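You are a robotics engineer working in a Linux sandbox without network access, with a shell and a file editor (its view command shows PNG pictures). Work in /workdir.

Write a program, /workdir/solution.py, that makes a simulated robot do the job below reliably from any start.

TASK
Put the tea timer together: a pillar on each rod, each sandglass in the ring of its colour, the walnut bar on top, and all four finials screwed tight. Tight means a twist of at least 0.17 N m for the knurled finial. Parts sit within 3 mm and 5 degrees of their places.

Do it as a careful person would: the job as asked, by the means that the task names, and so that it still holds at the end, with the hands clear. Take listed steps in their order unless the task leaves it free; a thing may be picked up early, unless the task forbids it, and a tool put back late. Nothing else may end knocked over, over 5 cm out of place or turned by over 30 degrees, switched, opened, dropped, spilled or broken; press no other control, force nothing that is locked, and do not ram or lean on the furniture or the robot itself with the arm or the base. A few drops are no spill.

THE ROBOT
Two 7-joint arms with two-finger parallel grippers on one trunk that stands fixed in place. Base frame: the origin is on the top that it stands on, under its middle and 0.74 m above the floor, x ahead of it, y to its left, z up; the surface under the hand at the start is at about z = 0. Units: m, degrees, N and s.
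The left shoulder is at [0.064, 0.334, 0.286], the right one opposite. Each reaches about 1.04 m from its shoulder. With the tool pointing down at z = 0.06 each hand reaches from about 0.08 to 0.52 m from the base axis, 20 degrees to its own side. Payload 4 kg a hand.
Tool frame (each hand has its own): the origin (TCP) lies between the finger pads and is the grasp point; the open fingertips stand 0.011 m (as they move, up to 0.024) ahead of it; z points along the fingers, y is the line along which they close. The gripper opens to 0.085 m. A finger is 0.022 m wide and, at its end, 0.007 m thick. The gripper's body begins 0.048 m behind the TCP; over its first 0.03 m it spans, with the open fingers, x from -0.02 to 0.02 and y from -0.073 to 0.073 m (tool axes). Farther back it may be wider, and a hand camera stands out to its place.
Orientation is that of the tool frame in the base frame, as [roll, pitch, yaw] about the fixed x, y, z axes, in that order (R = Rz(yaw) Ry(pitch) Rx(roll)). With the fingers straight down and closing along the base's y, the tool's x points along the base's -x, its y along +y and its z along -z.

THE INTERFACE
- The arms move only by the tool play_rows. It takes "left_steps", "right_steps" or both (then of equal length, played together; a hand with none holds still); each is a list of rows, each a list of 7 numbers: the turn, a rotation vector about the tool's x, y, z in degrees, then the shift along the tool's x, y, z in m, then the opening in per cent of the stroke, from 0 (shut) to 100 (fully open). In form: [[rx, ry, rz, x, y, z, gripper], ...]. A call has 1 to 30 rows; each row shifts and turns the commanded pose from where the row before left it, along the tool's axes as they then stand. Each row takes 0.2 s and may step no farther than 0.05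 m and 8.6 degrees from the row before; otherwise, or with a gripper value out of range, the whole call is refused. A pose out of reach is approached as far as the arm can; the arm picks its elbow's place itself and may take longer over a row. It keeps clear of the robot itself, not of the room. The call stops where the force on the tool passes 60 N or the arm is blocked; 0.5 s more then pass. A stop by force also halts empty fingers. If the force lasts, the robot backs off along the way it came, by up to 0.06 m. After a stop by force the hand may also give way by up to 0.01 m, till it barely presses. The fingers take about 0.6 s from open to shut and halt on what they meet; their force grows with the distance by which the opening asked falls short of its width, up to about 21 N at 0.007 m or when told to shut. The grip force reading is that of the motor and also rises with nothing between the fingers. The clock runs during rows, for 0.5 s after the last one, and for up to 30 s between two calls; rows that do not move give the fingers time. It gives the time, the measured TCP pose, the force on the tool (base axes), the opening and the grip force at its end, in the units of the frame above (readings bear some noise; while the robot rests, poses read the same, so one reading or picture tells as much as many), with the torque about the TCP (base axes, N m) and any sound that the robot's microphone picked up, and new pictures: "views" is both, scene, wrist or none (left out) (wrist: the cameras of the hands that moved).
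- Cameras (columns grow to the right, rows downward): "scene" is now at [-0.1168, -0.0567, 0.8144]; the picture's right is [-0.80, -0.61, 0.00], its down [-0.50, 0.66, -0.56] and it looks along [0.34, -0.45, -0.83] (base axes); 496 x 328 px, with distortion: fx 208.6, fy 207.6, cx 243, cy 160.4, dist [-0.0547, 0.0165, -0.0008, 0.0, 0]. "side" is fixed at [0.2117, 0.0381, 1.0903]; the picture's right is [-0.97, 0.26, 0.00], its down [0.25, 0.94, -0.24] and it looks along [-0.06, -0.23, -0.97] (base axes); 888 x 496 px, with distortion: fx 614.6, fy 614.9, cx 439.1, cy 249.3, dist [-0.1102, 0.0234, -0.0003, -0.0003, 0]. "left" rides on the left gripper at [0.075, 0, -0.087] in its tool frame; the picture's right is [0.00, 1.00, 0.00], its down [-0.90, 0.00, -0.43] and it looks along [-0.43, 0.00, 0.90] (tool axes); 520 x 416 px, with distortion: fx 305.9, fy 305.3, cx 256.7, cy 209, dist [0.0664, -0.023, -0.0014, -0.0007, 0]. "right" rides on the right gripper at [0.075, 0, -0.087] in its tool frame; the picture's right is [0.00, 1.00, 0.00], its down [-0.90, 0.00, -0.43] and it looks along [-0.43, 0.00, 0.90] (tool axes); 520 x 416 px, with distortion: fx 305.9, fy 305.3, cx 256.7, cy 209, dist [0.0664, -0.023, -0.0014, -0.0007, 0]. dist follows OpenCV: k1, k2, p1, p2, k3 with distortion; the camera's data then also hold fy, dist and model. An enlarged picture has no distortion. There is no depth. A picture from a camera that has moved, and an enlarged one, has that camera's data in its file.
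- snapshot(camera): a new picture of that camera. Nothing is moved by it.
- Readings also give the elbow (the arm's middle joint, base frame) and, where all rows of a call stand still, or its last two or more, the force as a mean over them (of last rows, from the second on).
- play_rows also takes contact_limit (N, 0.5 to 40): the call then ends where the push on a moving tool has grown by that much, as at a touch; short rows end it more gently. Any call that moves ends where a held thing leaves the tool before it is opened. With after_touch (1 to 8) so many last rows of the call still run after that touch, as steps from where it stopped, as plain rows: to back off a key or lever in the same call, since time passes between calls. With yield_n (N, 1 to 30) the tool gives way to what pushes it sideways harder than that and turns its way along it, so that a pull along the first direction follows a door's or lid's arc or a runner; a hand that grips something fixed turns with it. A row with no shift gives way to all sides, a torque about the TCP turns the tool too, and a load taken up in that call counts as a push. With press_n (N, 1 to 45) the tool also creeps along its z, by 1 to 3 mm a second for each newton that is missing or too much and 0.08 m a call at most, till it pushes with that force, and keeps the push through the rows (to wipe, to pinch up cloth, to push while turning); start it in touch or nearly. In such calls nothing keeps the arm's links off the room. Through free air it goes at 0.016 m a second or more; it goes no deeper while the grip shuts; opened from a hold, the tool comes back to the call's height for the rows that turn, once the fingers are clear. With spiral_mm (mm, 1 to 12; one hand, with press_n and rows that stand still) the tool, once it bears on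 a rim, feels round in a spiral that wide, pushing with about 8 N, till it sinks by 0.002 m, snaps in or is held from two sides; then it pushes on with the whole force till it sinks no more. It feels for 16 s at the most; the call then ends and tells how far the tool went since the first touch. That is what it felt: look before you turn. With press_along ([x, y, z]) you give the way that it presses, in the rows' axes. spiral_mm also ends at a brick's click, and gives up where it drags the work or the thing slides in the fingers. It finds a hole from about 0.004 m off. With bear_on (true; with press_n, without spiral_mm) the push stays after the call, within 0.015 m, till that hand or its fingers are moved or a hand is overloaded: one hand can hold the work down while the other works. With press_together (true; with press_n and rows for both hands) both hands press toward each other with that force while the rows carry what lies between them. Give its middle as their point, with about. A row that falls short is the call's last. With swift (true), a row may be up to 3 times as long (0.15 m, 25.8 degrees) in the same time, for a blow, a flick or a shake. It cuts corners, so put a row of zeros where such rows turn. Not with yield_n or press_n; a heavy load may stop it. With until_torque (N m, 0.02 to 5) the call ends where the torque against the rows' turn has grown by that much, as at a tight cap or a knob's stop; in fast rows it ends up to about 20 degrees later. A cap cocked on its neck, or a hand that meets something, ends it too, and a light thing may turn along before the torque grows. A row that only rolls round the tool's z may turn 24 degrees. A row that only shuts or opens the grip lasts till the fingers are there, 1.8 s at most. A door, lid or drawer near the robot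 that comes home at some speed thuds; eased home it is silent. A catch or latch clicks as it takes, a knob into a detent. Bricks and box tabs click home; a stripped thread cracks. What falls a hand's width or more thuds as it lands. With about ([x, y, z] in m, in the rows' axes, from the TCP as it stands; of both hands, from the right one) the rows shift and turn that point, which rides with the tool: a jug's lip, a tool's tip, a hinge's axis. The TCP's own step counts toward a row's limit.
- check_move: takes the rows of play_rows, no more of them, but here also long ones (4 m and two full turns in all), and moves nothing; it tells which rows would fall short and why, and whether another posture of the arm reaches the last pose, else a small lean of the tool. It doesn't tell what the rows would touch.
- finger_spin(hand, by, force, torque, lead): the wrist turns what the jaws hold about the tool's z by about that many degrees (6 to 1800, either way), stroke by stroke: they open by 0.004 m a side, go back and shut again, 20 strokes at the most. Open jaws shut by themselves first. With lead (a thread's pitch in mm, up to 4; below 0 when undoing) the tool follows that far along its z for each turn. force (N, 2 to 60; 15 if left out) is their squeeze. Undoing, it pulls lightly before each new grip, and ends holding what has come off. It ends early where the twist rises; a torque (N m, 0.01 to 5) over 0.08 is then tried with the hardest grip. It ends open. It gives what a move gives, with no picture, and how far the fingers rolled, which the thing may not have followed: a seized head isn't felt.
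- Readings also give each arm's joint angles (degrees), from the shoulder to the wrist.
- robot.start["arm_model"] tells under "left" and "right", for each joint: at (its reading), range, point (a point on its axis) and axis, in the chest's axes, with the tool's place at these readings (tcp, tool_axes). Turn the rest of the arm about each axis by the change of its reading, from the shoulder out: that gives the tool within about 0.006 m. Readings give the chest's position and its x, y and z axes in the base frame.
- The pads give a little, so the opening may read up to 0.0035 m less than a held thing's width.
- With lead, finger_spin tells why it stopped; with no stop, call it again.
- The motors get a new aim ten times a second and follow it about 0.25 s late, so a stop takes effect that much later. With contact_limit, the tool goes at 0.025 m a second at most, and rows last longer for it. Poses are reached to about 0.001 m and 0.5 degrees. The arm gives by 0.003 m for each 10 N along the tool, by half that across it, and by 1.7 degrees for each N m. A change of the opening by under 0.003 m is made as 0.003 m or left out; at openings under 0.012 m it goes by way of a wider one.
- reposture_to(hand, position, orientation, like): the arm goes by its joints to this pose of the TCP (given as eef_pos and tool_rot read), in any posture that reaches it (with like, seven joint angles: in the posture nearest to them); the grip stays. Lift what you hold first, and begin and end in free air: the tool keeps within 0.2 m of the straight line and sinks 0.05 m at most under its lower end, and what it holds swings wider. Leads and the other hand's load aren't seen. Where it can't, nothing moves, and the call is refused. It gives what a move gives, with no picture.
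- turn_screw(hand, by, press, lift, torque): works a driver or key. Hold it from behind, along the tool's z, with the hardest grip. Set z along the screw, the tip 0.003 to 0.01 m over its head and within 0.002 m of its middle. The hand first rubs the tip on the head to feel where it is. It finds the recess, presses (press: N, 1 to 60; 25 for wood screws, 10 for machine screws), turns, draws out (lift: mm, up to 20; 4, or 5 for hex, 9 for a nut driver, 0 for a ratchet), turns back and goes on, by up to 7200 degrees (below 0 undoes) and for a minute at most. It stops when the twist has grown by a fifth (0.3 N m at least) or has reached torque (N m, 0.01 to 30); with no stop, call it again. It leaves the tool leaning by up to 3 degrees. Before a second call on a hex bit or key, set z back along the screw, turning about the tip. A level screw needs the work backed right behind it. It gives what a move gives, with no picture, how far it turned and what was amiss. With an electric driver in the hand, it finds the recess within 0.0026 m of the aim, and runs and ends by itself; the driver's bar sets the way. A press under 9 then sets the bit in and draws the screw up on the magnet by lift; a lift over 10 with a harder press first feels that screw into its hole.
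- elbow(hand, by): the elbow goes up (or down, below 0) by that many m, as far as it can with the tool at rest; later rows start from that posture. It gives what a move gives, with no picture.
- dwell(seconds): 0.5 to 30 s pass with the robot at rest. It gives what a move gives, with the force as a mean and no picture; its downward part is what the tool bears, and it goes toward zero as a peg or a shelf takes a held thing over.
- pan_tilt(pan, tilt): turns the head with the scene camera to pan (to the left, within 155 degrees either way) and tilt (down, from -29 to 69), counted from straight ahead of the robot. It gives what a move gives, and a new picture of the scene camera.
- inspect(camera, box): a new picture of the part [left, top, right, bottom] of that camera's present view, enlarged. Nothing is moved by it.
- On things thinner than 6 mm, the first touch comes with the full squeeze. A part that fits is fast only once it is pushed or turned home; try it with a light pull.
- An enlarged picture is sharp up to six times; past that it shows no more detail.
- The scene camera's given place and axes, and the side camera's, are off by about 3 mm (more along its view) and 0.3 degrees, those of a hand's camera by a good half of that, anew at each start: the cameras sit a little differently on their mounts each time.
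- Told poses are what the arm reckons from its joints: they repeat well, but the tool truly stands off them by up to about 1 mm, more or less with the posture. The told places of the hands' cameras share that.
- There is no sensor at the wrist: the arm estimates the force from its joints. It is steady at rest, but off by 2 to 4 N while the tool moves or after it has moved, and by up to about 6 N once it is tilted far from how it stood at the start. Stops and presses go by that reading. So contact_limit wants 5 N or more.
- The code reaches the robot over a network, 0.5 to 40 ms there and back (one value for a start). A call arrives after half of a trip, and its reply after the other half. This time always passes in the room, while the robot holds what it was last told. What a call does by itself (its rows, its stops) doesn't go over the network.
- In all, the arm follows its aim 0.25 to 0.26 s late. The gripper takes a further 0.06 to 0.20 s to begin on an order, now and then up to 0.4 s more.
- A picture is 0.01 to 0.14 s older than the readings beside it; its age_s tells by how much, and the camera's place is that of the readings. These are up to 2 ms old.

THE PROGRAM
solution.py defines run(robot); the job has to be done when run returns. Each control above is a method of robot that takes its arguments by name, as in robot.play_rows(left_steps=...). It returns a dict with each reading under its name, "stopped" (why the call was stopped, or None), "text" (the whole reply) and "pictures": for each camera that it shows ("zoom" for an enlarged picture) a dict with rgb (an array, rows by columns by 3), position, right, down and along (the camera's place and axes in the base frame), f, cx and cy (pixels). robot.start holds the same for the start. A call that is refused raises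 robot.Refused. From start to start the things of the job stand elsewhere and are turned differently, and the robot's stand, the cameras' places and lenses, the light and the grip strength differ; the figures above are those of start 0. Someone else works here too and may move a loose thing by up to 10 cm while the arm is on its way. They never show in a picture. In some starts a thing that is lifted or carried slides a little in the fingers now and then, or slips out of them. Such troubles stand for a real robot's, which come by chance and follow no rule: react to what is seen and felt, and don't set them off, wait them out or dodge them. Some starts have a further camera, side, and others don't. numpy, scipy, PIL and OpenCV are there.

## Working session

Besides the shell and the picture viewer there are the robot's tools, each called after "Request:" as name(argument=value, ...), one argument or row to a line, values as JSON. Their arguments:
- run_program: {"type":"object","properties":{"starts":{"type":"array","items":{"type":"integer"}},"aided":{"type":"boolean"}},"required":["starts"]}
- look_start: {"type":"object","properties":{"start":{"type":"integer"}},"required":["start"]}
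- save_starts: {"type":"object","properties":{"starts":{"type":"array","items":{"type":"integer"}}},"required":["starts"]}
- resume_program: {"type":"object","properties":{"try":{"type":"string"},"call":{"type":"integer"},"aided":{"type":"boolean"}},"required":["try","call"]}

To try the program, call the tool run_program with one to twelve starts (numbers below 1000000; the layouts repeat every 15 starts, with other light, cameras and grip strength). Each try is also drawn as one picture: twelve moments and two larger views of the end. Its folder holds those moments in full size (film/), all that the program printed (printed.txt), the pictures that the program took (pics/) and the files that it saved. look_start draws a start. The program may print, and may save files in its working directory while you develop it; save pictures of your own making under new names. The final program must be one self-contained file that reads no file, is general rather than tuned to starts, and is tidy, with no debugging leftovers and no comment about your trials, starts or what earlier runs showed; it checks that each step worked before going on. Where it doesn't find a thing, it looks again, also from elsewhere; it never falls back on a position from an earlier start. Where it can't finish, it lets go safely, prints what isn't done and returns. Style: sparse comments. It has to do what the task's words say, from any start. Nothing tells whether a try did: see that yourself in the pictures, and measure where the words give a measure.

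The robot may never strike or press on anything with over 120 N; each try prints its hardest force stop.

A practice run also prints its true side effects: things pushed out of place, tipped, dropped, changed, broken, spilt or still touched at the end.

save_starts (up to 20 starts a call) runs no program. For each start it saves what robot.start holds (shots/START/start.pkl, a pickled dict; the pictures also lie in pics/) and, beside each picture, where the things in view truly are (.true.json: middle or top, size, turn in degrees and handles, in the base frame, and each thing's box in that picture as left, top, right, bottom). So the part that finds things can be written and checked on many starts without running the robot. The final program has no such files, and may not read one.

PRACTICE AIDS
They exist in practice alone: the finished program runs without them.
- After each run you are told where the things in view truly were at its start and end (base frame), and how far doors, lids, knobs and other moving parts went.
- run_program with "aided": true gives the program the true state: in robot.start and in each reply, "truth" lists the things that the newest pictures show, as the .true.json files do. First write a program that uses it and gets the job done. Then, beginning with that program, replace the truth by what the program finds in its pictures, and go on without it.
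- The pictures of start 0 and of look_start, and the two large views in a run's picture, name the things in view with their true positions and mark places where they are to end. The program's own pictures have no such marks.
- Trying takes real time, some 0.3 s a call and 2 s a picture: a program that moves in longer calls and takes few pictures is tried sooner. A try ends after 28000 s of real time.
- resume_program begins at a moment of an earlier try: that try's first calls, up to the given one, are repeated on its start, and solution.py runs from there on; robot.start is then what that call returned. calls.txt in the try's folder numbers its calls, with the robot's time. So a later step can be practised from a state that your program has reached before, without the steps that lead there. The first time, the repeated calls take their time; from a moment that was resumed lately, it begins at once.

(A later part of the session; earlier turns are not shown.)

```bash
cd /workdir && ls -la . src runs && wc -l src/*.py aided.py
```

```text
.:
total 128
drwxr-xr-x  8 agent agent  4096 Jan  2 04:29 .
drwxr-xr-x 22 root  root   4096 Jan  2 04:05 ..
drwxr-xr-x  2 agent agent  4096 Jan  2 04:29 __pycache__
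-rw-r--r--  1 agent agent  8804 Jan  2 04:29 aided.py
-rw-r--r--  1 agent agent  2365 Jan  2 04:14 devlib.py
-rw-r--r--  1 agent agent   973 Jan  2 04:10 dump.py
-rw-r--r--  1 agent agent  1663 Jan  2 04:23 exp.py
-rw-r--r--  1 agent agent   771 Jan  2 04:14 kin0.py
-rw-r--r--  1 agent agent   166 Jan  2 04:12 m.py
-rw-r--r--  1 agent agent  3606 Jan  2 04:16 meas0.py
-rw-r--r--  1 agent agent   711 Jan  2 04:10 mont.py
-rw-r--r--  1 agent agent  1316 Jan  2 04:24 ov.py
drwxr-xr-x  2 agent agent  4096 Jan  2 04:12 pics
drwxr-xr-x 15 agent agent  4096 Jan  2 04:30 runs
drwxr-xr-x 17 agent agent  4096 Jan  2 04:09 shots
-rw-r--r--  1 agent agent 39021 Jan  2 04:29 solution.py
drwxr-xr-x  2 agent agent  4096 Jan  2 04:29 src
drwxr-xr-x  3 agent agent  4096 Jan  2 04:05 start0
-rw-r--r--  1 agent agent  2370 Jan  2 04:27 tplan.py
-rw-r--r--  1 agent agent   934 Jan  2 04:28 tri.py

runs:
total 60
drwxr-xr-x 15 agent agent 4096 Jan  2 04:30 .
drwxr-xr-x  8 agent agent 4096 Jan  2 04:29 ..
drwxr-xr-x  3 agent agent 4096 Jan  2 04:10 002_start1
drwxr-xr-x  4 agent agent 4096 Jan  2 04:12 003_start1
drwxr-xr-x  4 agent agent 4096 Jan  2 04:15 004_start1
drwxr-xr-x  4 agent agent 4096 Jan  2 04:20 005_start1
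drwxr-xr-x  4 agent agent 4096 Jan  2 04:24 006_start1
drwxr-xr-x  4 agent agent 4096 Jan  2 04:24 006_start8
drwxr-xr-x  4 agent agent 4096 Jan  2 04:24 006_start9
drwxr-xr-x  4 agent agent 4096 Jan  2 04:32 007_start0
drwxr-xr-x  4 agent agent 4096 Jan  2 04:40 007_start1
drwxr-xr-x  4 agent agent 4096 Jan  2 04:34 007_start13
drwxr-xr-x  4 agent agent 4096 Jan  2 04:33 007_start2
drwxr-xr-x  4 agent agent 4096 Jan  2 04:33 007_start7
drwxr-xr-x  4 agent agent 4096 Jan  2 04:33 007_start9

src:
total 44
drwxr-xr-x 2 agent agent  4096 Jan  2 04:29 .
drwxr-xr-x 8 agent agent  4096 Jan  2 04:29 ..
-rw-r--r-- 1 agent agent  3467 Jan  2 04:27 a_base.py
-rw-r--r-- 1 agent agent  6516 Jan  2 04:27 b_arm.py
-rw-r--r-- 1 agent agent 12999 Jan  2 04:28 c_plan.py
-rw-r--r-- 1 agent agent  7235 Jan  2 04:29 d_drive.py
  117 src/a_base.py
  138 src/b_arm.py
  249 src/c_plan.py
  167 src/d_drive.py
  119 aided.py
  790 total
```

```bash
cd /workdir && cat src/a_base.py src/b_arm.py
```

```text
"""Assembles the tea timer: pillars, sandglasses, top bar and finials, by sight and touch."""
from dataclasses import dataclass, field

import cv2
import numpy as np
from scipy import ndimage
from scipy.optimize import least_squares, linear_sum_assignment
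from scipy.spatial import ConvexHull
from scipy.spatial.transform import Rotation

UP = np.array([0.0, 0.0, 1.0])

# The parts' measures in m. A part's frame lies in the middle of its foot, with z along its axis.
SLAB = (0.230, 0.080, 0.024)
RODS = (-0.090, -0.030, 0.030, 0.090)
ROD_TIP = 0.134
RINGS = {"green": -0.060, "yellow": 0.0, "red": 0.060}
RING_RADIUS, SEAT_RADIUS, SEAT_DEPTH = 0.0204, 0.01475, 0.006
HOLDER = (0.240, 0.060, 0.032)
SOCKETS, SOCKET_FLOOR = (-0.087, -0.029, 0.029, 0.087), 0.012
BAR, BAR_HOLE, BAR_REST = (0.222, 0.044, 0.013), 0.00375, 0.014
WIDTH = {"pillar": 0.016, "glass": 0.028, "bar": BAR[1], "finial": 0.025}
HEIGHT = {"pillar": 0.086, "glass": 0.095, "bar": BAR[2], "finial": 0.026}
CAP, DRUM, BORE = 0.014, 0.012, 0.0036
BAR_SEAT = SLAB[2] + HEIGHT["pillar"]
FINIAL_SEAT = BAR_SEAT + BAR[2]

STROKE = 0.085
CARRY_LEVEL = 0.158


class Trouble(Exception):
    """A step did not work out."""


def unit(v):
    return v / np.maximum(np.linalg.norm(v, axis=-1, keepdims=True), 1e-12)


def wrap(angle, period=2 * np.pi):
    return (angle + period / 2) % period - period / 2


def turn(axis, angle):
    """Rotation matrices about x, y or z (0, 1, 2) for any array of angles."""
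    angle = np.asarray(angle, float)
    i, j = (axis + 1) % 3, (axis + 2) % 3
    rot = np.zeros(angle.shape + (3, 3))
    rot[..., axis, axis] = 1
    rot[..., i, i] = rot[..., j, j] = np.cos(angle)
    rot[..., j, i] = np.sin(angle)
    rot[..., i, j] = -np.sin(angle)
    return rot


def frame(origin=(0, 0, 0), rot=np.eye(3)):
    origin = np.asarray(origin, float)
    pose = np.zeros(np.broadcast_shapes(origin.shape[:-1], rot.shape[:-2]) + (4, 4))
    pose[..., :3, :3], pose[..., :3, 3], pose[..., 3, 3] = rot, origin, 1
    return pose


def inverse(pose):
    rot = np.swapaxes(pose[..., :3, :3], -1, -2)
    return frame(-(rot @ pose[..., :3, 3:])[..., 0], rot)


def apply(pose, points):
    return np.asarray(points, float) @ np.swapaxes(pose[..., :3, :3], -1, -2) + (
        pose[..., None, :3, 3] if np.ndim(points) > 1 else pose[..., :3, 3])


def shifted(pose, by):
    return frame(pose[..., :3, 3] + by, pose[..., :3, :3])


def nudge(step):
    """The pose change for a shift and a rotation vector."""
    return frame(step[:3], Rotation.from_rotvec(step[3:6]).as_matrix())


def heading(pose):
    return np.arctan2(pose[1, 0], pose[0, 0])


def tool_axes(yaw, lean=0.0):
    """Fingers down, the camera's side toward yaw, and the wrist leaning that way by lean."""
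    return turn(2, yaw) @ turn(1, lean) @ turn(0, np.pi)


def fingertips(gap):
    """How far the fingertips stand ahead of the TCP."""
    return -0.0327 + 0.0571 * np.sqrt(1 - (gap / 0.1142 - 0.085) ** 2)


@dataclass(eq=False)
class Thing:
    kind: str
    pose: np.ndarray
    colour: str = ""
    score: float = 0.0

    @property
    def at(self):
        return self.pose[:3, 3]

    @property
    def middle(self):
        return self.at + self.pose[:3, 2] * HEIGHT.get(self.kind, 0) / 2

    @property
    def upright(self):
        return self.pose[2, 2] > 0.9

    @property
    def name(self):
        return {"glass": self.colour + " sandglass", "bar": "walnut bar"}.get(self.kind, self.kind)


# ---------------------------------------------------------------- bodies and kinematics

def box(pose, size, foot=0.0):
    return inverse(pose @ frame((0, 0, foot + size[2] / 2))), np.array(size) / 2


def cylinder(pose, radius, height, foot=0.0):
    return inverse(pose @ frame((0, 0, foot + height / 2))), np.array([radius, height / 2])


def solids_of(thing):
    pose = thing.pose
    if thing.kind == "base":
        return [box(pose, SLAB)] + [cylinder(pose @ frame((x, 0, 0)), 0.003, ROD_TIP) for x in RODS]
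    if thing.kind == "holder":
        return [box(pose, HOLDER)]
    if thing.kind == "rest":
        return [box(pose @ frame((x, 0, 0)), (0.016, 0.08, BAR_REST)) for x in (-0.078, 0.078)]
    if thing.kind == "bar":
        return [box(pose, BAR)]
    return [cylinder(pose, WIDTH[thing.kind] / 2, HEIGHT[thing.kind])]


def solid_distance(solid, points):
    into, half = solid
    local = points @ into[:3, :3].T + into[:3, 3]
    if len(half) == 2:
        local = np.stack([np.hypot(local[..., 0], local[..., 1]), local[..., 2]], -1)
    out = np.abs(local) - half
    return np.linalg.norm(np.maximum(out, 0), axis=-1) + np.minimum(out.max(-1), 0)


def balls_along(start, end, radius, count):
    points = np.linspace(start, end, count, axis=-2)
    return np.concatenate([points, np.full(points.shape[:-1] + (1,), radius)], -1)


def moved_balls(pose, balls):
    points = apply(pose, balls[:, :3])
    return np.concatenate([points, np.broadcast_to(balls[:, 3:], points.shape[:-1] + (1,))], -1)


def ball_distance(balls, others):
    """The least gap between each set of balls and one other set."""
    a, b = balls[..., :3], others[:, :3]
    square = (a * a).sum(-1)[..., None] - 2 * a @ b.T + (b * b).sum(-1)
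    return (np.sqrt(np.maximum(square, 0)) - others[:, 3] - balls[..., 3:]).min((-1, -2))


def hand_balls(gap):
    """The gripper, its camera and the wrist as balls (x, y, z, radius) in the tool frame."""
    tip, balls = fingertips(gap), []
    for side in (-1, 1):
        balls += [(x, side * (gap / 2 + 0.004), tip - z, 0.0045)
                  for x in (-0.007, 0.007) for z in (0.004, 0.012, 0.021)]
        balls += [(0, side * (gap / 2 + 0.012), tip - z, 0.013) for z in (0.034, 0.050)]
        balls += [(0, side * (0.042 + gap * 0.13), -0.066, 0.021), (0, side * 0.02, -0.068, 0.020),
                  (0, side * 0.025, -0.105, 0.038)]
    balls += [(0.078, 0, -0.097, 0.027), (0.05, 0, -0.125, 0.02), (0.045, 0, -0.172, 0.04),
              (0, 0, -0.15, 0.044), (0, 0, -0.205, 0.042), (0, 0, -0.26, 0.042)]
    return np.array(balls)


def load_balls(kind):
    radius, height = WIDTH[kind] / 2, HEIGHT[kind]
    if kind == "bar":
        return np.concatenate([balls_along((-0.104, y, 0.0065), (0.104, y, 0.0065), 0.008, 13)
                               for y in (-0.015, 0.015)])
    return balls_along((0, 0, radius), (0, 0, height - radius), radius, 1 if kind == "finial" else 6)


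TRUNK_SOLIDS = [cylinder(frame(), 0.052, 0.05), box(frame((-0.022, 0, 0)), (0.184, 0.058, 0.07), 0.035)]
MAST = np.concatenate([balls_along((0, 0, 0.10), (-0.15, 0, 0.73), 0.024, 24),
                       [(-0.16, 0, 0.82, 0.11)]])


class Arm:
    """Kinematics with the elbow upright over the line from the shoulder to the wrist."""

    def __init__(self, name, start):
        self.name = name
        model = start["arm_model"][name]
        points, axes = np.array(model["point"]), unit(np.array(model["axis"]))
        zero, stretched, directions = frame(), [], []
        for point, axis, angle in zip(points, axes, np.radians(model["at"])):
            stretched.append(apply(zero, point))
            directions.append(zero[:3, :3] @ axis)
            rot = Rotation.from_rotvec(-angle * axis).as_matrix()
            zero = zero @ frame(point - rot @ point, rot)
        heights = [stretched[i][2] for i in (1, 3, 5)] + [apply(zero, model["tcp"])[2]]
        self.upper, self.fore, self.hand = np.diff(heights)
        self.shoulder = np.array(start["chest position"]) + [*stretched[0][:2], heights[0]]
        self.signs = np.sign([d[1 if i % 2 else 2] for i, d in enumerate(directions)])
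        self.limits = np.sort(np.radians(model["range"]) * self.signs[:, None], axis=1)
        self.column = balls_along(self.shoulder * [1, 1, 0], self.shoulder, 0.051, 13)

    def joints(self, reading):
        return np.radians(reading[self.name + "_joint angles"]) * self.signs

    def solve(self, poses):
        """Joint angles for tool poses, and how far they stay from their limits."""
        wrist = poses[..., :3, 3] - self.hand * poses[..., :3, 2] - self.shoulder
        out = np.hypot(wrist[..., 0], wrist[..., 1])
        bend = (out ** 2 + wrist[..., 2] ** 2 - self.upper ** 2 - self.fore ** 2) / (2 * self.upper * self.fore)
        q = np.zeros(poses.shape[:-2] + (7,))
        q[..., 0] = np.arctan2(wrist[..., 1], wrist[..., 0])
        q[..., 3] = np.arccos(np.clip(bend, -1, 1))
        q[..., 1] = np.arctan2(out, wrist[..., 2]) - np.arctan2(
            self.fore * np.sin(q[..., 3]), self.upper + self.fore * np.cos(q[..., 3]))
        rest = turn(1, -q[..., 1] - q[..., 3]) @ turn(2, -q[..., 0]) @ poses[..., :3, :3] @ turn(2, np.pi)
        q[..., 4] = wrap(np.arctan2(rest[..., 1, 2], rest[..., 0, 2]), np.pi)
        rest = turn(2, -q[..., 4]) @ rest
        q[..., 5] = np.arctan2(rest[..., 0, 2], rest[..., 2, 2])
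        q[..., 6] = np.arctan2(rest[..., 1, 0], rest[..., 1, 1])
        return q, self.slack(q)

    def slack(self, q):
        room = np.minimum(q - self.limits[:, 0], self.limits[:, 1] - q)
        room[..., 6] -= np.radians(15)
        return np.minimum(room.min(-1), (q[..., 3] - np.radians(16)) / 2)

    def forward(self, q):
        """The elbow's and wrist's places and the tool's pose."""
        rot = turn(2, q[..., 0]) @ turn(1, q[..., 1])
        elbow = self.shoulder + self.upper * rot[..., 2]
        rot = rot @ turn(2, q[..., 2]) @ turn(1, q[..., 3])
        wrist = elbow + self.fore * rot[..., 2]
        rot = rot @ turn(2, q[..., 4]) @ turn(1, q[..., 5]) @ turn(2, q[..., 6] + np.pi)
        return elbow, wrist, frame(wrist + self.hand * rot[..., 2], rot)

    def body(self, q, hand):
        """Balls of the upper arm, the forearm and the hand."""
        elbow, wrist, tool = self.forward(q)
        shoulder = np.broadcast_to(self.shoulder, elbow.shape)
        return (balls_along(shoulder, elbow, 0.054, 10), balls_along(elbow, wrist, 0.05, 8),
                moved_balls(tool, hand))
```

```bash
cd /workdir && cat src/c_plan.py
```

```text
# ---------------------------------------------------------------- planning

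YAWS = np.radians(np.arange(0, 360, 15))
LEANS = np.radians([0, -10, 10, -20, 20, -30, 30, -40, 40, -50, -60])
PAD_DEPTH = {"pillar": 0.013, "glass": 0.007, "bar": 0.001, "finial": 0.020}


def open_gap(kind):
    return WIDTH[kind] + (0.022 if kind == "bar" else 0.018)


def shortfall(value, wanted):
    """A cost that grows as a margin shrinks, and is endless where there is none."""
    return np.where(value > 0, np.maximum(1 - value / wanted, 0) ** 2, np.inf)


@dataclass
class Stop:
    """Tool poses from the free air above the things down to a grasp or a set-down."""
    poses: np.ndarray
    cost: float


@dataclass
class Transfer:
    arm: Arm
    grasp: np.ndarray
    pick: Stop
    place: Stop
    cost: float


class Space:
    """What the arms must keep clear of: the robot, the things and whatever lies beyond them."""

    def __init__(self, arms, start):
        self.arms = arms
        self.things = []
        self.clutter = np.zeros((0, 4))
        self.known = [MAST] + [arm.column + [0, 0, 0, 0.02] for arm in arms]
        self.known += [np.concatenate(arm.body(arm.joints(start), hand_balls(STROKE))) for arm in arms]
        self.random = np.random.default_rng(0)
        self.widen([])

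    def widen(self, things):
        """The arms stay over the ground that they and the job's things are known to take up."""
        self.known += [np.array([(*thing.middle, 0.13)]) for thing in things]
        balls = np.concatenate(self.known)
        sides = np.linspace(0, 2 * np.pi, 32, endpoint=False)
        self.normals = np.stack([np.cos(sides), np.sin(sides)])
        self.bounds = (balls[:, :2] @ self.normals + balls[:, 3:]).max(0) + 0.02

    def other(self, arm):
        return self.arms[1 - self.arms.index(arm)]

    def solids(self, without=()):
        return [solid for thing in self.things if thing not in without for solid in solids_of(thing)]

    @staticmethod
    def thing_gap(balls, solids):
        gap = np.ones(balls.shape[:-2])
        low, high = balls[..., :3].reshape(-1, 3).min(0), balls[..., :3].reshape(-1, 3).max(0)
        for solid in solids:
            middle = inverse(solid[0])[:3, 3]
            if np.linalg.norm(middle - np.clip(middle, low, high)) < np.linalg.norm(solid[1]) + 0.07:
                gap = np.minimum(gap, (solid_distance(solid, balls[..., :3]) - balls[..., 3]).min(-1))
        return gap

    def robot_gap(self, arm, q, hand):
        """The gap to the robot's fixed parts, to the arm itself and to the bounds."""
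        upper, fore, hand = arm.body(q, hand)
        whole = np.concatenate([upper[..., 2:, :], fore, hand], -2)
        gap = ball_distance(whole, np.concatenate([MAST, self.other(arm).column]))
        gap = np.minimum(gap, ball_distance(hand, arm.column))
        gap = np.minimum(gap, self.thing_gap(hand, TRUNK_SOLIDS))
        own = np.linalg.norm(hand[..., :, None, :3] - upper[..., None, 1:7, :3], axis=-1)
        gap = np.minimum(gap, (own - hand[..., 3:] - upper[..., None, 1:7, 3]).min((-1, -2)))
        return np.minimum(gap, (self.bounds - whole[..., :2] @ self.normals - whole[..., 3:]).min((-1, -2)))

    def pose_cost(self, arm, poses, gap, solids, load=None):
        """The cost of each row of tool poses; load is the held thing's balls in the tool frame."""
        q, slack = arm.solve(poses)
        cost = 3 * shortfall(slack.min(-1) - np.radians(1), np.radians(7))
        cost[np.abs(np.diff(q, axis=-2)).max((-1, -2), initial=0) > np.radians(50)] = np.inf
        live = np.isfinite(cost)
        if not live.any():
            return cost
        q, poses, hand = q[live], poses[live], hand_balls(gap)
        balls = moved_balls(poses, hand)
        floor = (balls[..., hand[:, 3] > 0.015, 2] - hand[hand[:, 3] > 0.015, 3]).min(-1)
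        extra = 6 * shortfall(np.minimum(self.thing_gap(balls, solids), floor).min(-1) - 0.001, 0.014)
        extra += 6 * shortfall(self.robot_gap(arm, q, hand).min(-1) - 0.002, 0.035)
        if load is not None:
            gaps = self.robot_gap(arm, q, load)
            extra += 3 * shortfall(gaps.min(-1) + np.maximum(0.003 - gaps[:, -1], 0), 0.01)
        extra += 2 * shortfall(np.abs(q[..., 5]).min(-1) + 1e-3, np.radians(25))
        extra += 0.15 * (q[..., 6] ** 2).max(-1) / np.pi
        if len(self.clutter):
            extra += 3 * shortfall(np.maximum(ball_distance(balls, self.clutter).min(-1), 1e-3), 0.02)
        cost[live] += extra
        return cost

    def stops(self, arm, kind, tools, grasp, solids, straight):
        """The ways down to tool poses: upright over the last stretch, else along the tool's axis."""
        load = moved_balls(grasp, load_balls(kind))
        part = moved_balls(tools, load)
        lowest = np.minimum((part[..., 2] - part[..., 3]).min(-1), tools[:, 2, 3] - 0.026)
        rise = np.maximum(CARRY_LEVEL - lowest, 0.02)[:, None] * [1, 0.7, 0.4, 0.2, 0]
        back = tools[:, None, :3, 2] / np.minimum(tools[:, None, 2:3, 2], -0.6) * [1, 1, 0]
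        ways, costs = [], []
        for slant in (0.0, 0.6):
            sideways = slant * np.maximum(rise - straight, 0)[..., None] * back
            poses = shifted(tools[:, None], rise[..., None] * UP + sideways)
            cost = self.pose_cost(arm, poses, open_gap(kind), solids, load) + slant
            if slant:
                gaps = self.thing_gap(moved_balls(poses, load), solids)
                cost += 3 * shortfall(np.where(rise > straight, gaps, 1).min(-1) - 0.006, 0.02)
            ways.append(poses)
            costs.append(cost)
        best = np.argmin(costs, 0)
        return sorted((Stop(ways[k][i], costs[k][i]) for i, k in enumerate(best) if np.isfinite(costs[k][i])),
                      key=lambda stop: stop.cost)

    @staticmethod
    def spins(kind, pose):
        """The poses of a thing that look the same as this one and can be gripped level."""
        if kind == "bar":
            return pose @ frame(rot=turn(2, np.array([0, np.pi])))
        if pose[2, 2] > 0.9:
            return frame(pose[:3, 3], turn(2, YAWS))
        across = unit(np.cross(UP, pose[:3, 2]))
        level = frame(pose[:3, 3], np.stack([np.cross(across, pose[:3, 2]), across, pose[:3, 2]], 1))
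        return level @ frame(rot=turn(2, np.array([0, np.pi])))

    @staticmethod
    def grasp(thing, spin, lean, along):
        """The thing's pose in the tool frame for one way of gripping it."""
        kind = thing.kind
        axes, tip = tool_axes(0, lean), fingertips(WIDTH[kind])
        pads = np.array([along, 0, HEIGHT[kind] - PAD_DEPTH[kind]])
        tool = spin @ frame(pads - axes[:, 2] * (tip - 0.019), axes)
        corners = apply(tool, [(x, 0, tip) for x in (-0.011, 0.011)])
        lift = (0.006 if kind == "bar" else 0.0018) - corners[:, 2].min()
        if lift > 0:
            share = 0.5 + 0.5 * min(abs(tool[2, 0]) / 0.85, 1)
            low = corners[np.argsort(corners[:, 2])].T @ [share, 1 - share]
            tool = shifted(tool, (apply(spin, pads) - low) * [1, 1, 0] + lift * UP)
        return inverse(tool) @ spin

    def picks(self, arm, thing, lean, along=0.0):
        """Pairs of a grasp and the ways to take the thing with it."""
        spins = self.spins(thing.kind, thing.pose)
        solids = self.solids([thing])
        straight = SOCKET_FLOOR + 0.025 if thing.kind == "pillar" else 0.02
        found = []
        for group in [spins] if thing.upright else spins[:, None]:
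            grasp = self.grasp(thing, group[0], lean, along)
            tools = group @ inverse(grasp)
            if tools[0, 2, 2] < -0.48:
                found.append((grasp, self.stops(arm, thing.kind, tools, grasp, solids, straight)))
        return [(grasp, stops) for grasp, stops in found if stops]

    def places(self, arm, thing, grasp, goal, spinning=False):
        """The ways to set a held thing down at the goal; spinning also needs room to screw it."""
        tools = self.spins(thing.kind, goal) @ inverse(grasp)
        solids = self.solids([thing] + [bar for bar in self.things if spinning and bar.kind == "bar"])
        stops = self.stops(arm, thing.kind, tools, grasp, solids, 1.0)
        if spinning and stops:
            sweep = frame(rot=turn(2, np.radians(np.linspace(-60, 60, 9))))
            poses = np.array([stop.poses[-1] for stop in stops])[:, None] @ sweep
            costs = self.pose_cost(arm, poses, open_gap(thing.kind), solids)
            stops = [Stop(stop.poses, stop.cost + cost) for stop, cost in zip(stops, costs) if np.isfinite(cost)]
        return sorted(stops, key=lambda stop: stop.cost)

    def transfers(self, thing, goals, spinning=False, banned=()):
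        """For each goal, the cheapest way to bring the thing there in one grip, or None."""
        best = [None] * len(goals)
        for lean in LEANS[:1] if spinning else LEANS:
            for along in (0.0, -0.02, 0.02) if thing.kind == "bar" else (0.0,):
                price = (lean / np.radians(25)) ** 2 + 0.3 * (lean != 0) + 25 * abs(along)
                for arm in self.arms:
                    wanted = [i for i, plan in enumerate(best) if plan is None or plan.cost > price]
                    for grasp, picks in self.picks(arm, thing, lean, along) if wanted else []:
                        picks = [stop for stop in picks if not is_among(arm, stop, banned)]
                        for i in wanted if picks else []:
                            places = self.places(arm, thing, grasp, goals[i], spinning)
                            places = [stop for stop in places if not is_among(arm, stop, banned)]
                            if places:
                                cost = price + picks[0].cost + places[0].cost
                                if best[i] is None or cost < best[i].cost:
                                    best[i] = Transfer(arm, grasp, picks[0], places[0], cost)
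        return best

    def path_gap(self, arm, path, hand, solids, others):
        """The least margin along joint moves through the path's postures."""
        legs = [np.linspace(a, b, 2 + int(np.abs(b - a)[:6].max() / 0.04 + abs(b[6] - a[6]) / 0.2))
                for a, b in zip(path, path[1:])]
        q = np.concatenate(legs)
        body = arm.body(q, hand)
        gap = np.minimum(self.robot_gap(arm, q, hand), self.thing_gap(body[2], solids))
        gap = np.minimum(gap, ball_distance(np.concatenate(body, -2), others) - 0.005)
        lowest = (body[2][..., 2] - body[2][..., 3]).min(-1)
        gap = np.minimum(gap, lowest - min(lowest[0], lowest[-1], CARRY_LEVEL) + 0.025)
        if len(self.clutter):
            gap = np.minimum(gap, np.maximum(ball_distance(body[2], self.clutter), 0.004))
        return gap.min(), min(gap[0], gap[-1])

    def route(self, arm, start, end, hand, solids, others):
        """Postures that lead from start to end with room to spare, or None."""
        def tries():
            yield [start, end]
            ends = arm.forward(np.array([start, end]))[2]
            for lift in (0.04, 0.09):
                raised, slack = arm.solve(shifted(ends, lift * UP))
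                a, b = [[q] if room > 0 else [] for q, room in zip(raised, slack)]
                yield from ([start, *a, end], [start, *b, end], [start, *a, *b, end])
            for k in range(160):
                shares = np.sort(self.random.uniform(0, 1, 1 + k % 2))[:, None]
                spread = np.array([0.25, 0.25, 0, 0.3, 0.1, 0.3, 0.7]) * (0.3 + k / 130)
                vias = start + shares * (end - start) + self.random.normal(size=(len(shares), 7)) * spread
                if arm.slack(vias).min() > 0:
                    yield [start, *vias, end]

        best, widest = None, 0.003
        for path in tries():
            gap, at_ends = self.path_gap(arm, path, hand, solids, others)
            if gap >= min(0.018, at_ends - 0.003) and gap > -0.005:
                return path
            if gap > widest:
                best, widest = path, gap
        return best

    def parkings(self, arm, now, avoid):
        """Postures that leave room for the balls to avoid, the best first."""
        shapes = np.radians([(12, 92, 76), (0, 100, 80), (-15, 105, 90), (28, 70, 82), (-28, 110, 98)])
        q = np.array([(yaw, a, 0, b, 0, c, roll) for yaw in np.radians(np.arange(-120, 121, 10))
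                      for a, b, c in shapes for roll in (np.clip(now[6], -2.3, 2.3), 0.0)])
        hand = hand_balls(STROKE)
        room = self.robot_gap(arm, q, hand)
        q, room = q[room > 0.005], room[room > 0.005]
        gap = np.array([ball_distance(balls, avoid) for balls in np.concatenate(arm.body(q, hand), -2)])
        cost = 8 * shortfall(gap - 0.003, 0.07) + 2 * shortfall(room, 0.04) + 0.3 * np.abs(q - now).max(-1)
        return [q[i] for i in np.argsort(cost)[:8] if np.isfinite(cost[i])]


def is_among(arm, stop, banned):
    return any(arm is other and np.allclose(stop.poses[-1], pose, atol=0.03) for other, pose in banned)
```

```bash
cd /workdir && cat src/d_drive.py aided.py
```

```text
# ---------------------------------------------------------------- driving the robot

class Dropped(Trouble):
    """The held thing has left the fingers."""


class Blocked(Trouble):
    """The arm cannot take the planned way."""


class Driver:
    """Moves the arms and keeps track of what they were told and what they hold."""

    def __init__(self, robot, space):
        self.robot, self.space, self.reading = robot, space, robot.start
        self.aim = {arm: self.tool(arm) for arm in space.arms}
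        self.opening = {arm: 100.0 for arm in space.arms}
        self.held = {}

    def call(self, control, **arguments):
        try:
            reply = getattr(self.robot, control)(**arguments)
        except self.robot.Refused as refusal:
            raise Blocked(f"{control} was refused: {refusal}") from None
        if "left_eef_pos" in reply:
            self.reading = reply
        return reply

    def tool(self, arm):
        rot = Rotation.from_euler("xyz", self.reading[arm.name + "_tool_rot"], degrees=True)
        return frame(self.reading[arm.name + "_eef_pos"], rot.as_matrix())

    def gap(self, arm):
        return self.reading[arm.name + "_finger_gap"]

    def hand(self, arm):
        balls = hand_balls(self.gap(arm))
        if arm in self.held:
            thing, grasp = self.held[arm]
            balls = np.concatenate([balls, moved_balls(grasp, load_balls(thing.kind))])
        return balls

    def balls(self, arm):
        return np.concatenate(arm.body(arm.joints(self.reading), self.hand(arm)))

    def check_hold(self, arm):
        if arm in self.held and self.gap(arm) < WIDTH[self.held[arm][0].kind] - 0.006:
            raise Dropped(f"the {self.held.pop(arm)[0].name} slipped out of the fingers")

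    def steps(self, arm, poses, pace):
        """Rows that lead through the poses, and the pose that each of them ends at."""
        rows, ends, at = [], [], self.aim[arm]
        for pose in poses:
            spin = Rotation.from_matrix(at[:3, :3].T @ pose[:3, :3]).as_rotvec()
            way = pose[:3, 3] - at[:3, 3]
            count = int(max(np.linalg.norm(way) / pace, np.linalg.norm(spin) / 0.1)) + 1
            for _ in range(count):
                step = np.r_[at[:3, :3].T @ way, spin] / count
                rows.append([*np.degrees(step[3:]).tolist(), *step[:3].tolist(), self.opening[arm]])
                at = at @ nudge(step)
                ends.append(at)
        return rows, ends

    def can_follow(self, arm, poses):
        rows = self.steps(arm, poses, 0.045)[0][:30]
        return "short" not in self.call("check_move", **{arm.name + "_steps": rows})["text"]

    def follow(self, arm, poses, pace=0.025, touch=None):
        """Moves in straight lines through the poses; tells whether it got to the last unhindered."""
        rows, ends = self.steps(arm, poses, pace)
        options = {"contact_limit": touch} if touch else {}
        for first in range(0, len(rows), 30):
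            reply = self.call("play_rows", **{arm.name + "_steps": rows[first:first + 30]}, **options)
            trail = np.array([self.aim[arm]] + ends[first:first + 30])
            self.aim[arm] = trail[-1]
            if reply["stopped"]:
                self.aim[arm] = nearest_on(trail, self.tool(arm))
            self.check_hold(arm)
            if reply["stopped"]:
                return False
        return True

    def miss(self, arm, pose):
        return pose[:3, 3] - self.tool(arm)[:3, 3]

    def settle(self, arm, pose, within=0.0004):
        """Trims the aim until the tool stands at the pose; returns the trim."""
        for _ in range(3):
            miss = self.miss(arm, pose)
            if np.hypot(*miss[:2]) < within:
                break
            self.follow(arm, [shifted(self.aim[arm], 0.7 * np.clip(miss, -0.003, 0.003))])
        return self.aim[arm][:3, 3] - pose[:3, 3]

    def grip(self, arm, gap):
        self.opening[arm] = float(np.clip(100 * gap / STROKE, 0, 100))
        self.call("play_rows", **{arm.name + "_steps": [[0, 0, 0, 0, 0, 0, self.opening[arm]]]})

    def release(self, arm, gap):
        self.held.pop(arm, None)
        self.grip(arm, gap)

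    def rise(self, arm):
        """Takes the hand and its load straight up out of the things."""
        balls = moved_balls(self.aim[arm], self.hand(arm))
        up = CARRY_LEVEL - (balls[:, 2] - balls[:, 3]).min()
        if up > 0.01:
            self.follow(arm, [shifted(self.aim[arm], up * UP)], touch=15)

    def repose(self, arm, q, pose=None):
        pose = arm.forward(q)[2] if pose is None else pose
        angles = Rotation.from_matrix(pose[:3, :3]).as_euler("xyz", degrees=True)
        reply = self.call("reposture_to", hand=arm.name, position=pose[:3, 3].tolist(),
                          orientation=angles.tolist(), like=np.degrees(q * arm.signs).tolist())
        self.aim[arm] = self.tool(arm) if reply["stopped"] else pose
        self.check_hold(arm)
        if reply["stopped"]:
            raise Blocked(reply["stopped"])

    def way_to(self, arm, q):
        space = self.space
        solids = space.solids([self.held[arm][0]] if arm in self.held else [])
        return space.route(arm, arm.joints(self.reading), q, self.hand(arm), solids, self.balls(space.other(arm)))

    def park(self, arm, avoid):
        for q in self.space.parkings(arm, arm.joints(self.reading), avoid):
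            path = self.way_to(arm, q)
            if path:
                for posture in path[1:]:
                    self.repose(arm, posture)
                return
        raise Blocked(f"the {arm.name} arm has nowhere to make way")

    def make_room(self, arm, poses):
        """Has the other arm make way if it stands near the way through these poses."""
        stations = np.concatenate([[arm.joints(self.reading)], arm.solve(np.array(poses))[0]])
        q = np.concatenate([np.linspace(a, b, 2 + int(np.abs(b - a)[:6].max() / 0.1))
                            for a, b in zip(stations, stations[1:])])
        swept = np.concatenate(arm.body(q, self.hand(arm)), -2).reshape(-1, 4)
        other = self.space.other(arm)
        if ball_distance(self.balls(other)[2:], swept) < 0.05:
            self.park(other, swept)

    def travel(self, arm, poses):
        """Goes through the free air to the first pose, with room for the rest."""
        q = arm.solve(poses[0])[0]
        try:
            self.make_room(arm, poses)
        except Blocked:
            self.park(self.space.other(arm), np.concatenate(arm.body(q, self.hand(arm))))
        path = self.way_to(arm, q)
        if path is None:
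            raise Blocked(f"the {arm.name} arm has no clear way")
        for posture in path[1:-1]:
            self.repose(arm, posture)
        self.repose(arm, q, poses[0])


def nearest_on(trail, pose):
    """The pose on a trail of poses that lies nearest to the given one."""
    starts, ways = trail[:-1, :3, 3], np.diff(trail[:, :3, 3], axis=0)
    shares = np.clip(((pose[:3, 3] - starts) * ways).sum(1) / np.maximum((ways ** 2).sum(1), 1e-12), 0, 1)
    points = starts + shares[:, None] * ways
    k = np.linalg.norm(points - pose[:3, 3], axis=1).argmin()
    return frame(points[k], trail[k + int(shares[k] > 0.5), :3, :3])

import pickle, time
LOG=open('log.txt','w')
def log(*a): print(*a,file=LOG,flush=True)
np.set_printoptions(precision=4,suppress=True,linewidth=170)
def from_truth(t):
    n=t['name']; p=frame((*t['centre'][:2],t['foot_top_z'][0]),turn(2,np.radians(t['yaw'])))
    if n=='brass pillar': return Thing('pillar',p)
    if 'sandglass' in n: return Thing('glass',p,n.split()[0])
    if 'finial' in n: return Thing('finial',p)
    if 'top bar' in n: return Thing('bar',p)
    if 'timer base' in n: return Thing('base',p)
class LD(Driver):
    n=0; shots=[]
    def call(s,control,**a):
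        r=Driver.call(s,control,**a); s.n+=1
        h='left' if ('left_steps' in a or a.get('hand')=='left') else 'right'
        ex=[l for l in r['text'].split('\n') if not l.startswith(('time_s','left_','right_','chest','head','left joints','right joints'))]
        if 'left_eef_pos' in r: log(s.n,control,h[0],r['time_s'],r[h+'_eef_pos'],r[h+'_tool_rot'],'F',r[h+'_ft_force'],'T',r[h+'_torque'][2],'gap',r[h+'_finger_gap'],{k:v for k,v in a.items() if k in('contact_limit','by','torque','spiral_mm')},ex)
        elif control=='check_move': log(s.n,control,ex)
        if r.get('pictures'): s.shots.append(dict(n=s.n,control=control,args=a,truth=r.get('truth'),reading={k:v for k,v in s.reading.items() if k not in('pictures','truth','text','arm_model')},held={k.name:(v[0].kind,v[0].colour,v[1]) for k,v in s.held.items()},tag=s.tag,pic={c:{k:v for k,v in p.items() if k!='rgb'} for c,p in r['pictures'].items()}))
        return r
def run(robot):
    st=robot.start; arms=[Arm(h,st) for h in('left','right')]; S=Space(arms,st); D=LD(robot,S); D.tag='survey'
    try: job(robot,st,arms,S,D)
    except Trouble as e:
        log('TROUBLE',repr(e)); print('TROUBLE',repr(e))
        D.tag='after'; D.call('dwell',seconds=2)
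        for c in ('left','right','side'): r=D.call('snapshot',camera=c); log([t for t in r['truth'] if t['tilt']])
        for b in ([60,40,260,172],[230,40,430,172],[60,150,260,282],[230,150,430,282]): D.call('inspect',camera='scene',box=b)
    finally: pickle.dump(D.shots,open('shots.pkl','wb'))
def job(robot,st,arms,S,D):
    def merge(tr):
        for t in tr:
            x=from_truth(t)
            if x and not any(y.kind==x.kind and np.linalg.norm(y.at-x.at)<0.02 for y in S.things): S.things.append(x)
    merge(st['truth'])
    for b in ([60,40,260,172],[230,40,430,172],[60,150,260,282],[230,150,430,282]): merge(D.call('inspect',camera='scene',box=b)['truth'])
    P=[t for t in S.things if t.kind=='pillar']; bar=[t for t in S.things if t.kind=='bar'][0]
    S.things=[t for t in S.things if t.kind!='base']
    S.things+=[Thing('rest',shifted(bar.pose,-0.014*UP)),Thing('holder',frame(np.mean([t.at for t in P],0)*[1,1,0],P[0].pose[:3,:3]@turn(2,np.pi/2)))]
    b=(.251,-.308,-45) if P[0].at[1]<0 else (.16,-.095 if P[0].at[1]<0.165 else .005,-90)
    B=Thing('base',frame((b[0],b[1],0),turn(2,np.radians(b[2])))); S.things.append(B); S.widen(S.things)
    def truth(r,thing,at):
        c=[t for t in r['truth'] if from_truth(t) and from_truth(t).kind==thing.kind and from_truth(t).colour==thing.colour]
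        c.sort(key=lambda t:np.linalg.norm(np.array(t['centre'])-at))
        return c[0] if c else None
    def zoom(arm,pt,k=2.4):
        p=D.call('snapshot',camera=arm.name); pic=p['pictures'][arm.name]
        d=pt-pic['position'];z=d@pic['along']; u=pic['cx']+pic['f']*(d@pic['right'])/z; v=pic['cy']+pic['f']*(d@pic['down'])/z
        u=np.clip(u,260/k,520-260/k); v=np.clip(v,208/k,416-208/k)
        D.call('inspect',camera=arm.name,box=[int(u-260/k),int(v-208/k),int(u+260/k),int(v+208/k)]); return p
    def pick(thing,plan):
        arm=plan.arm; D.grip(arm,open_gap(thing.kind)); D.travel(arm,plan.pick.poses); D.tag='gate '+thing.kind
        t=truth(D.call('snapshot',camera=arm.name),thing,thing.middle); log('  see',t)
        if t and np.linalg.norm(np.array(t['centre'][:2])-thing.at[:2])>0.004:
            log('MOVED'); print('moved',thing.name); thing.pose=from_truth(t).pose; return False
        if not D.can_follow(arm,plan.pick.poses[1:]): raise Blocked('pick')
        D.follow(arm,plan.pick.poses[1:-1]); D.tag='near '+thing.kind
        t=truth(D.call('snapshot',camera=arm.name),thing,thing.middle); log('  see',t)
        if t and np.linalg.norm(np.array(t['centre'][:2])-thing.at[:2])>0.004:
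            log('MOVED LATE'); print('moved late',thing.name); thing.pose=from_truth(t).pose; D.follow(arm,plan.pick.poses[-2::-1]); return False
        D.follow(arm,plan.pick.poses[-1:],0.005,touch=8); D.settle(arm,plan.pick.poses[-1],0.0006)
        D.grip(arm,0); g=inverse(D.tool(arm))@plan.pick.poses[-1]@plan.grasp; g[1,3]=0
        D.held[arm]=(thing,g); D.check_hold(arm)
        D.follow(arm,plan.pick.poses[-2::-1]); D.tag='lifted '+thing.kind
        t=truth(zoom(arm,(D.tool(arm)@g)[:3,3]),thing,D.tool(arm)[:3,3]); log('  lifted',t,'expect',apply(D.tool(arm)@g,(0,0,HEIGHT[thing.kind]/2)))
        return True
    def place(thing,plan,mouth,final):
        arm=plan.arm; g=D.held[arm][1]; D.travel(arm,plan.place.poses); D.tag='hover '+thing.kind
        mid=apply(D.tool(arm)@g,(0,0,HEIGHT[thing.kind]/2))
        r=zoom(arm,(D.tool(arm)@g)[:3,3]-0.03*UP); t=truth(r,thing,mid); log('  hover',t,'expect',mid)
        if t and np.linalg.norm(t['centre']-mid)>0.002: print('slid',thing.name,t['centre']-mid,t['tilt']); g=inverse(D.tool(arm))@shifted(D.tool(arm)@g,t['centre']-mid)
        end=plan.place.poses[-1]@plan.grasp@inverse(g)
        tb=[t for t in r['truth'] if 'timer base' in t['name']]
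        if tb and mouth: end=shifted(end,np.r_[np.array(tb[0]['centre'][:2])-B.at[:2],0])
        over=shifted(end,(mouth+0.004)*UP)
        if not D.can_follow(arm,[end]): raise Blocked('place')
        D.follow(arm,[over],0.012); trim=D.settle(arm,over)*[1,1,0]
        for k in range(2):
            D.follow(arm,[shifted(end,trim+max(mouth-0.01,0)*UP)],0.003,touch=6) and D.follow(arm,[shifted(end,trim-0.004*UP)],0.005,touch=7)
            left=-D.miss(arm,end)[2]; log('  left to go',left)
            if left<0.0025+(0.006 if thing.kind=='finial' and mouth else 0): break
            print('spiral',thing.name,round(left,4))
            D.call('play_rows',**{arm.name+'_steps':[[0]*7]*3},press_n=8,spiral_mm=3,press_along=(-D.aim[arm][2,:3]).tolist()); D.aim[arm]=D.tool(arm); trim=-D.miss(arm,end)*[1,1,0]
        if thing.kind=='finial' and mouth:
            for k in range(3):
                r=D.call('finger_spin',hand=arm.name,by=1800,lead=1.0,torque=0.22)
                if r['fingers rolled']<1700: break
            D.aim[arm]=D.tool(arm)
        D.release(arm,open_gap(thing.kind)); thing.pose=final
        D.follow(arm,[shifted(D.aim[arm],0.04*UP),shifted(plan.place.poses[0],0*UP)] if plan.place.poses[0][2,3]>D.aim[arm][2,3]+0.04 else [shifted(D.aim[arm],0.04*UP)]); D.tag='placed '+thing.kind
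        log('  placed',truth(D.call('snapshot',camera=arm.name),thing,thing.middle))
    for kind in ('pillar','glass','bar','finial'):
        loose=[t for t in S.things if t.kind==kind]
        slots={'pillar':[(x,0,SLAB[2]) for x in RODS],'glass':[(RINGS[t.colour],0,0.018) for t in loose if kind=='glass'],'bar':[(0,0,BAR_SEAT)],'finial':[(x,0,FINIAL_SEAT) for x in RODS]}[kind]
        mouth={'pillar':ROD_TIP-SLAB[2],'glass':SEAT_DEPTH,'bar':ROD_TIP-BAR_SEAT,'finial':ROD_TIP-FINIAL_SEAT}[kind]
        while loose:
            goals=[B.pose@frame(s) for s in slots]
            M=[S.transfers(t,goals,kind=='finial') for t in loose]
            C=np.array([[1e3 if p is None or (kind=='glass' and i!=j) else p.cost for j,p in enumerate(row)] for i,row in enumerate(M)])
            ii,jj=linear_sum_assignment(C); k=C[ii,jj].argmin(); i,j=ii[k],jj[k]
            if C[i,j]>7:
                spots=[B.pose@frame((x,y,0)) for x in (-0.08,0,0.08) for y in (0.11,0.16)]
                spots=[s for s in spots if S.thing_gap(np.array([[*s[:3,3],0.04]]),S.solids())>0]
                best=None
                for t in loose:
                    for sp,p in zip(spots,S.transfers(t,spots)):
                        if p and (best is None or p.cost<best[0]):
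                            old=t.pose; t.pose=sp; on=[q.cost for q in S.transfers(t,goals,kind=='finial') if q]; t.pose=old
                            if on and (best is None or p.cost+min(on)<best[0]): best=(p.cost+min(on),t,sp,p)
                _,t,sp,p=best; log('RELAY',t.name,t.at,p.arm.name,p.cost)
                if pick(t,p): place(t,p,0,sp)
                continue
            log('PLAN',loose[i].name,loose[i].at,M[i][j].arm.name,C[i,j])
            if pick(loose[i],M[i][j]):
                place(loose[i],M[i][j],mouth,goals[j]); loose.pop(i); slots.pop(j)
    for c in ('left','right','side'): D.call('snapshot',camera=c)
    print('done')
```

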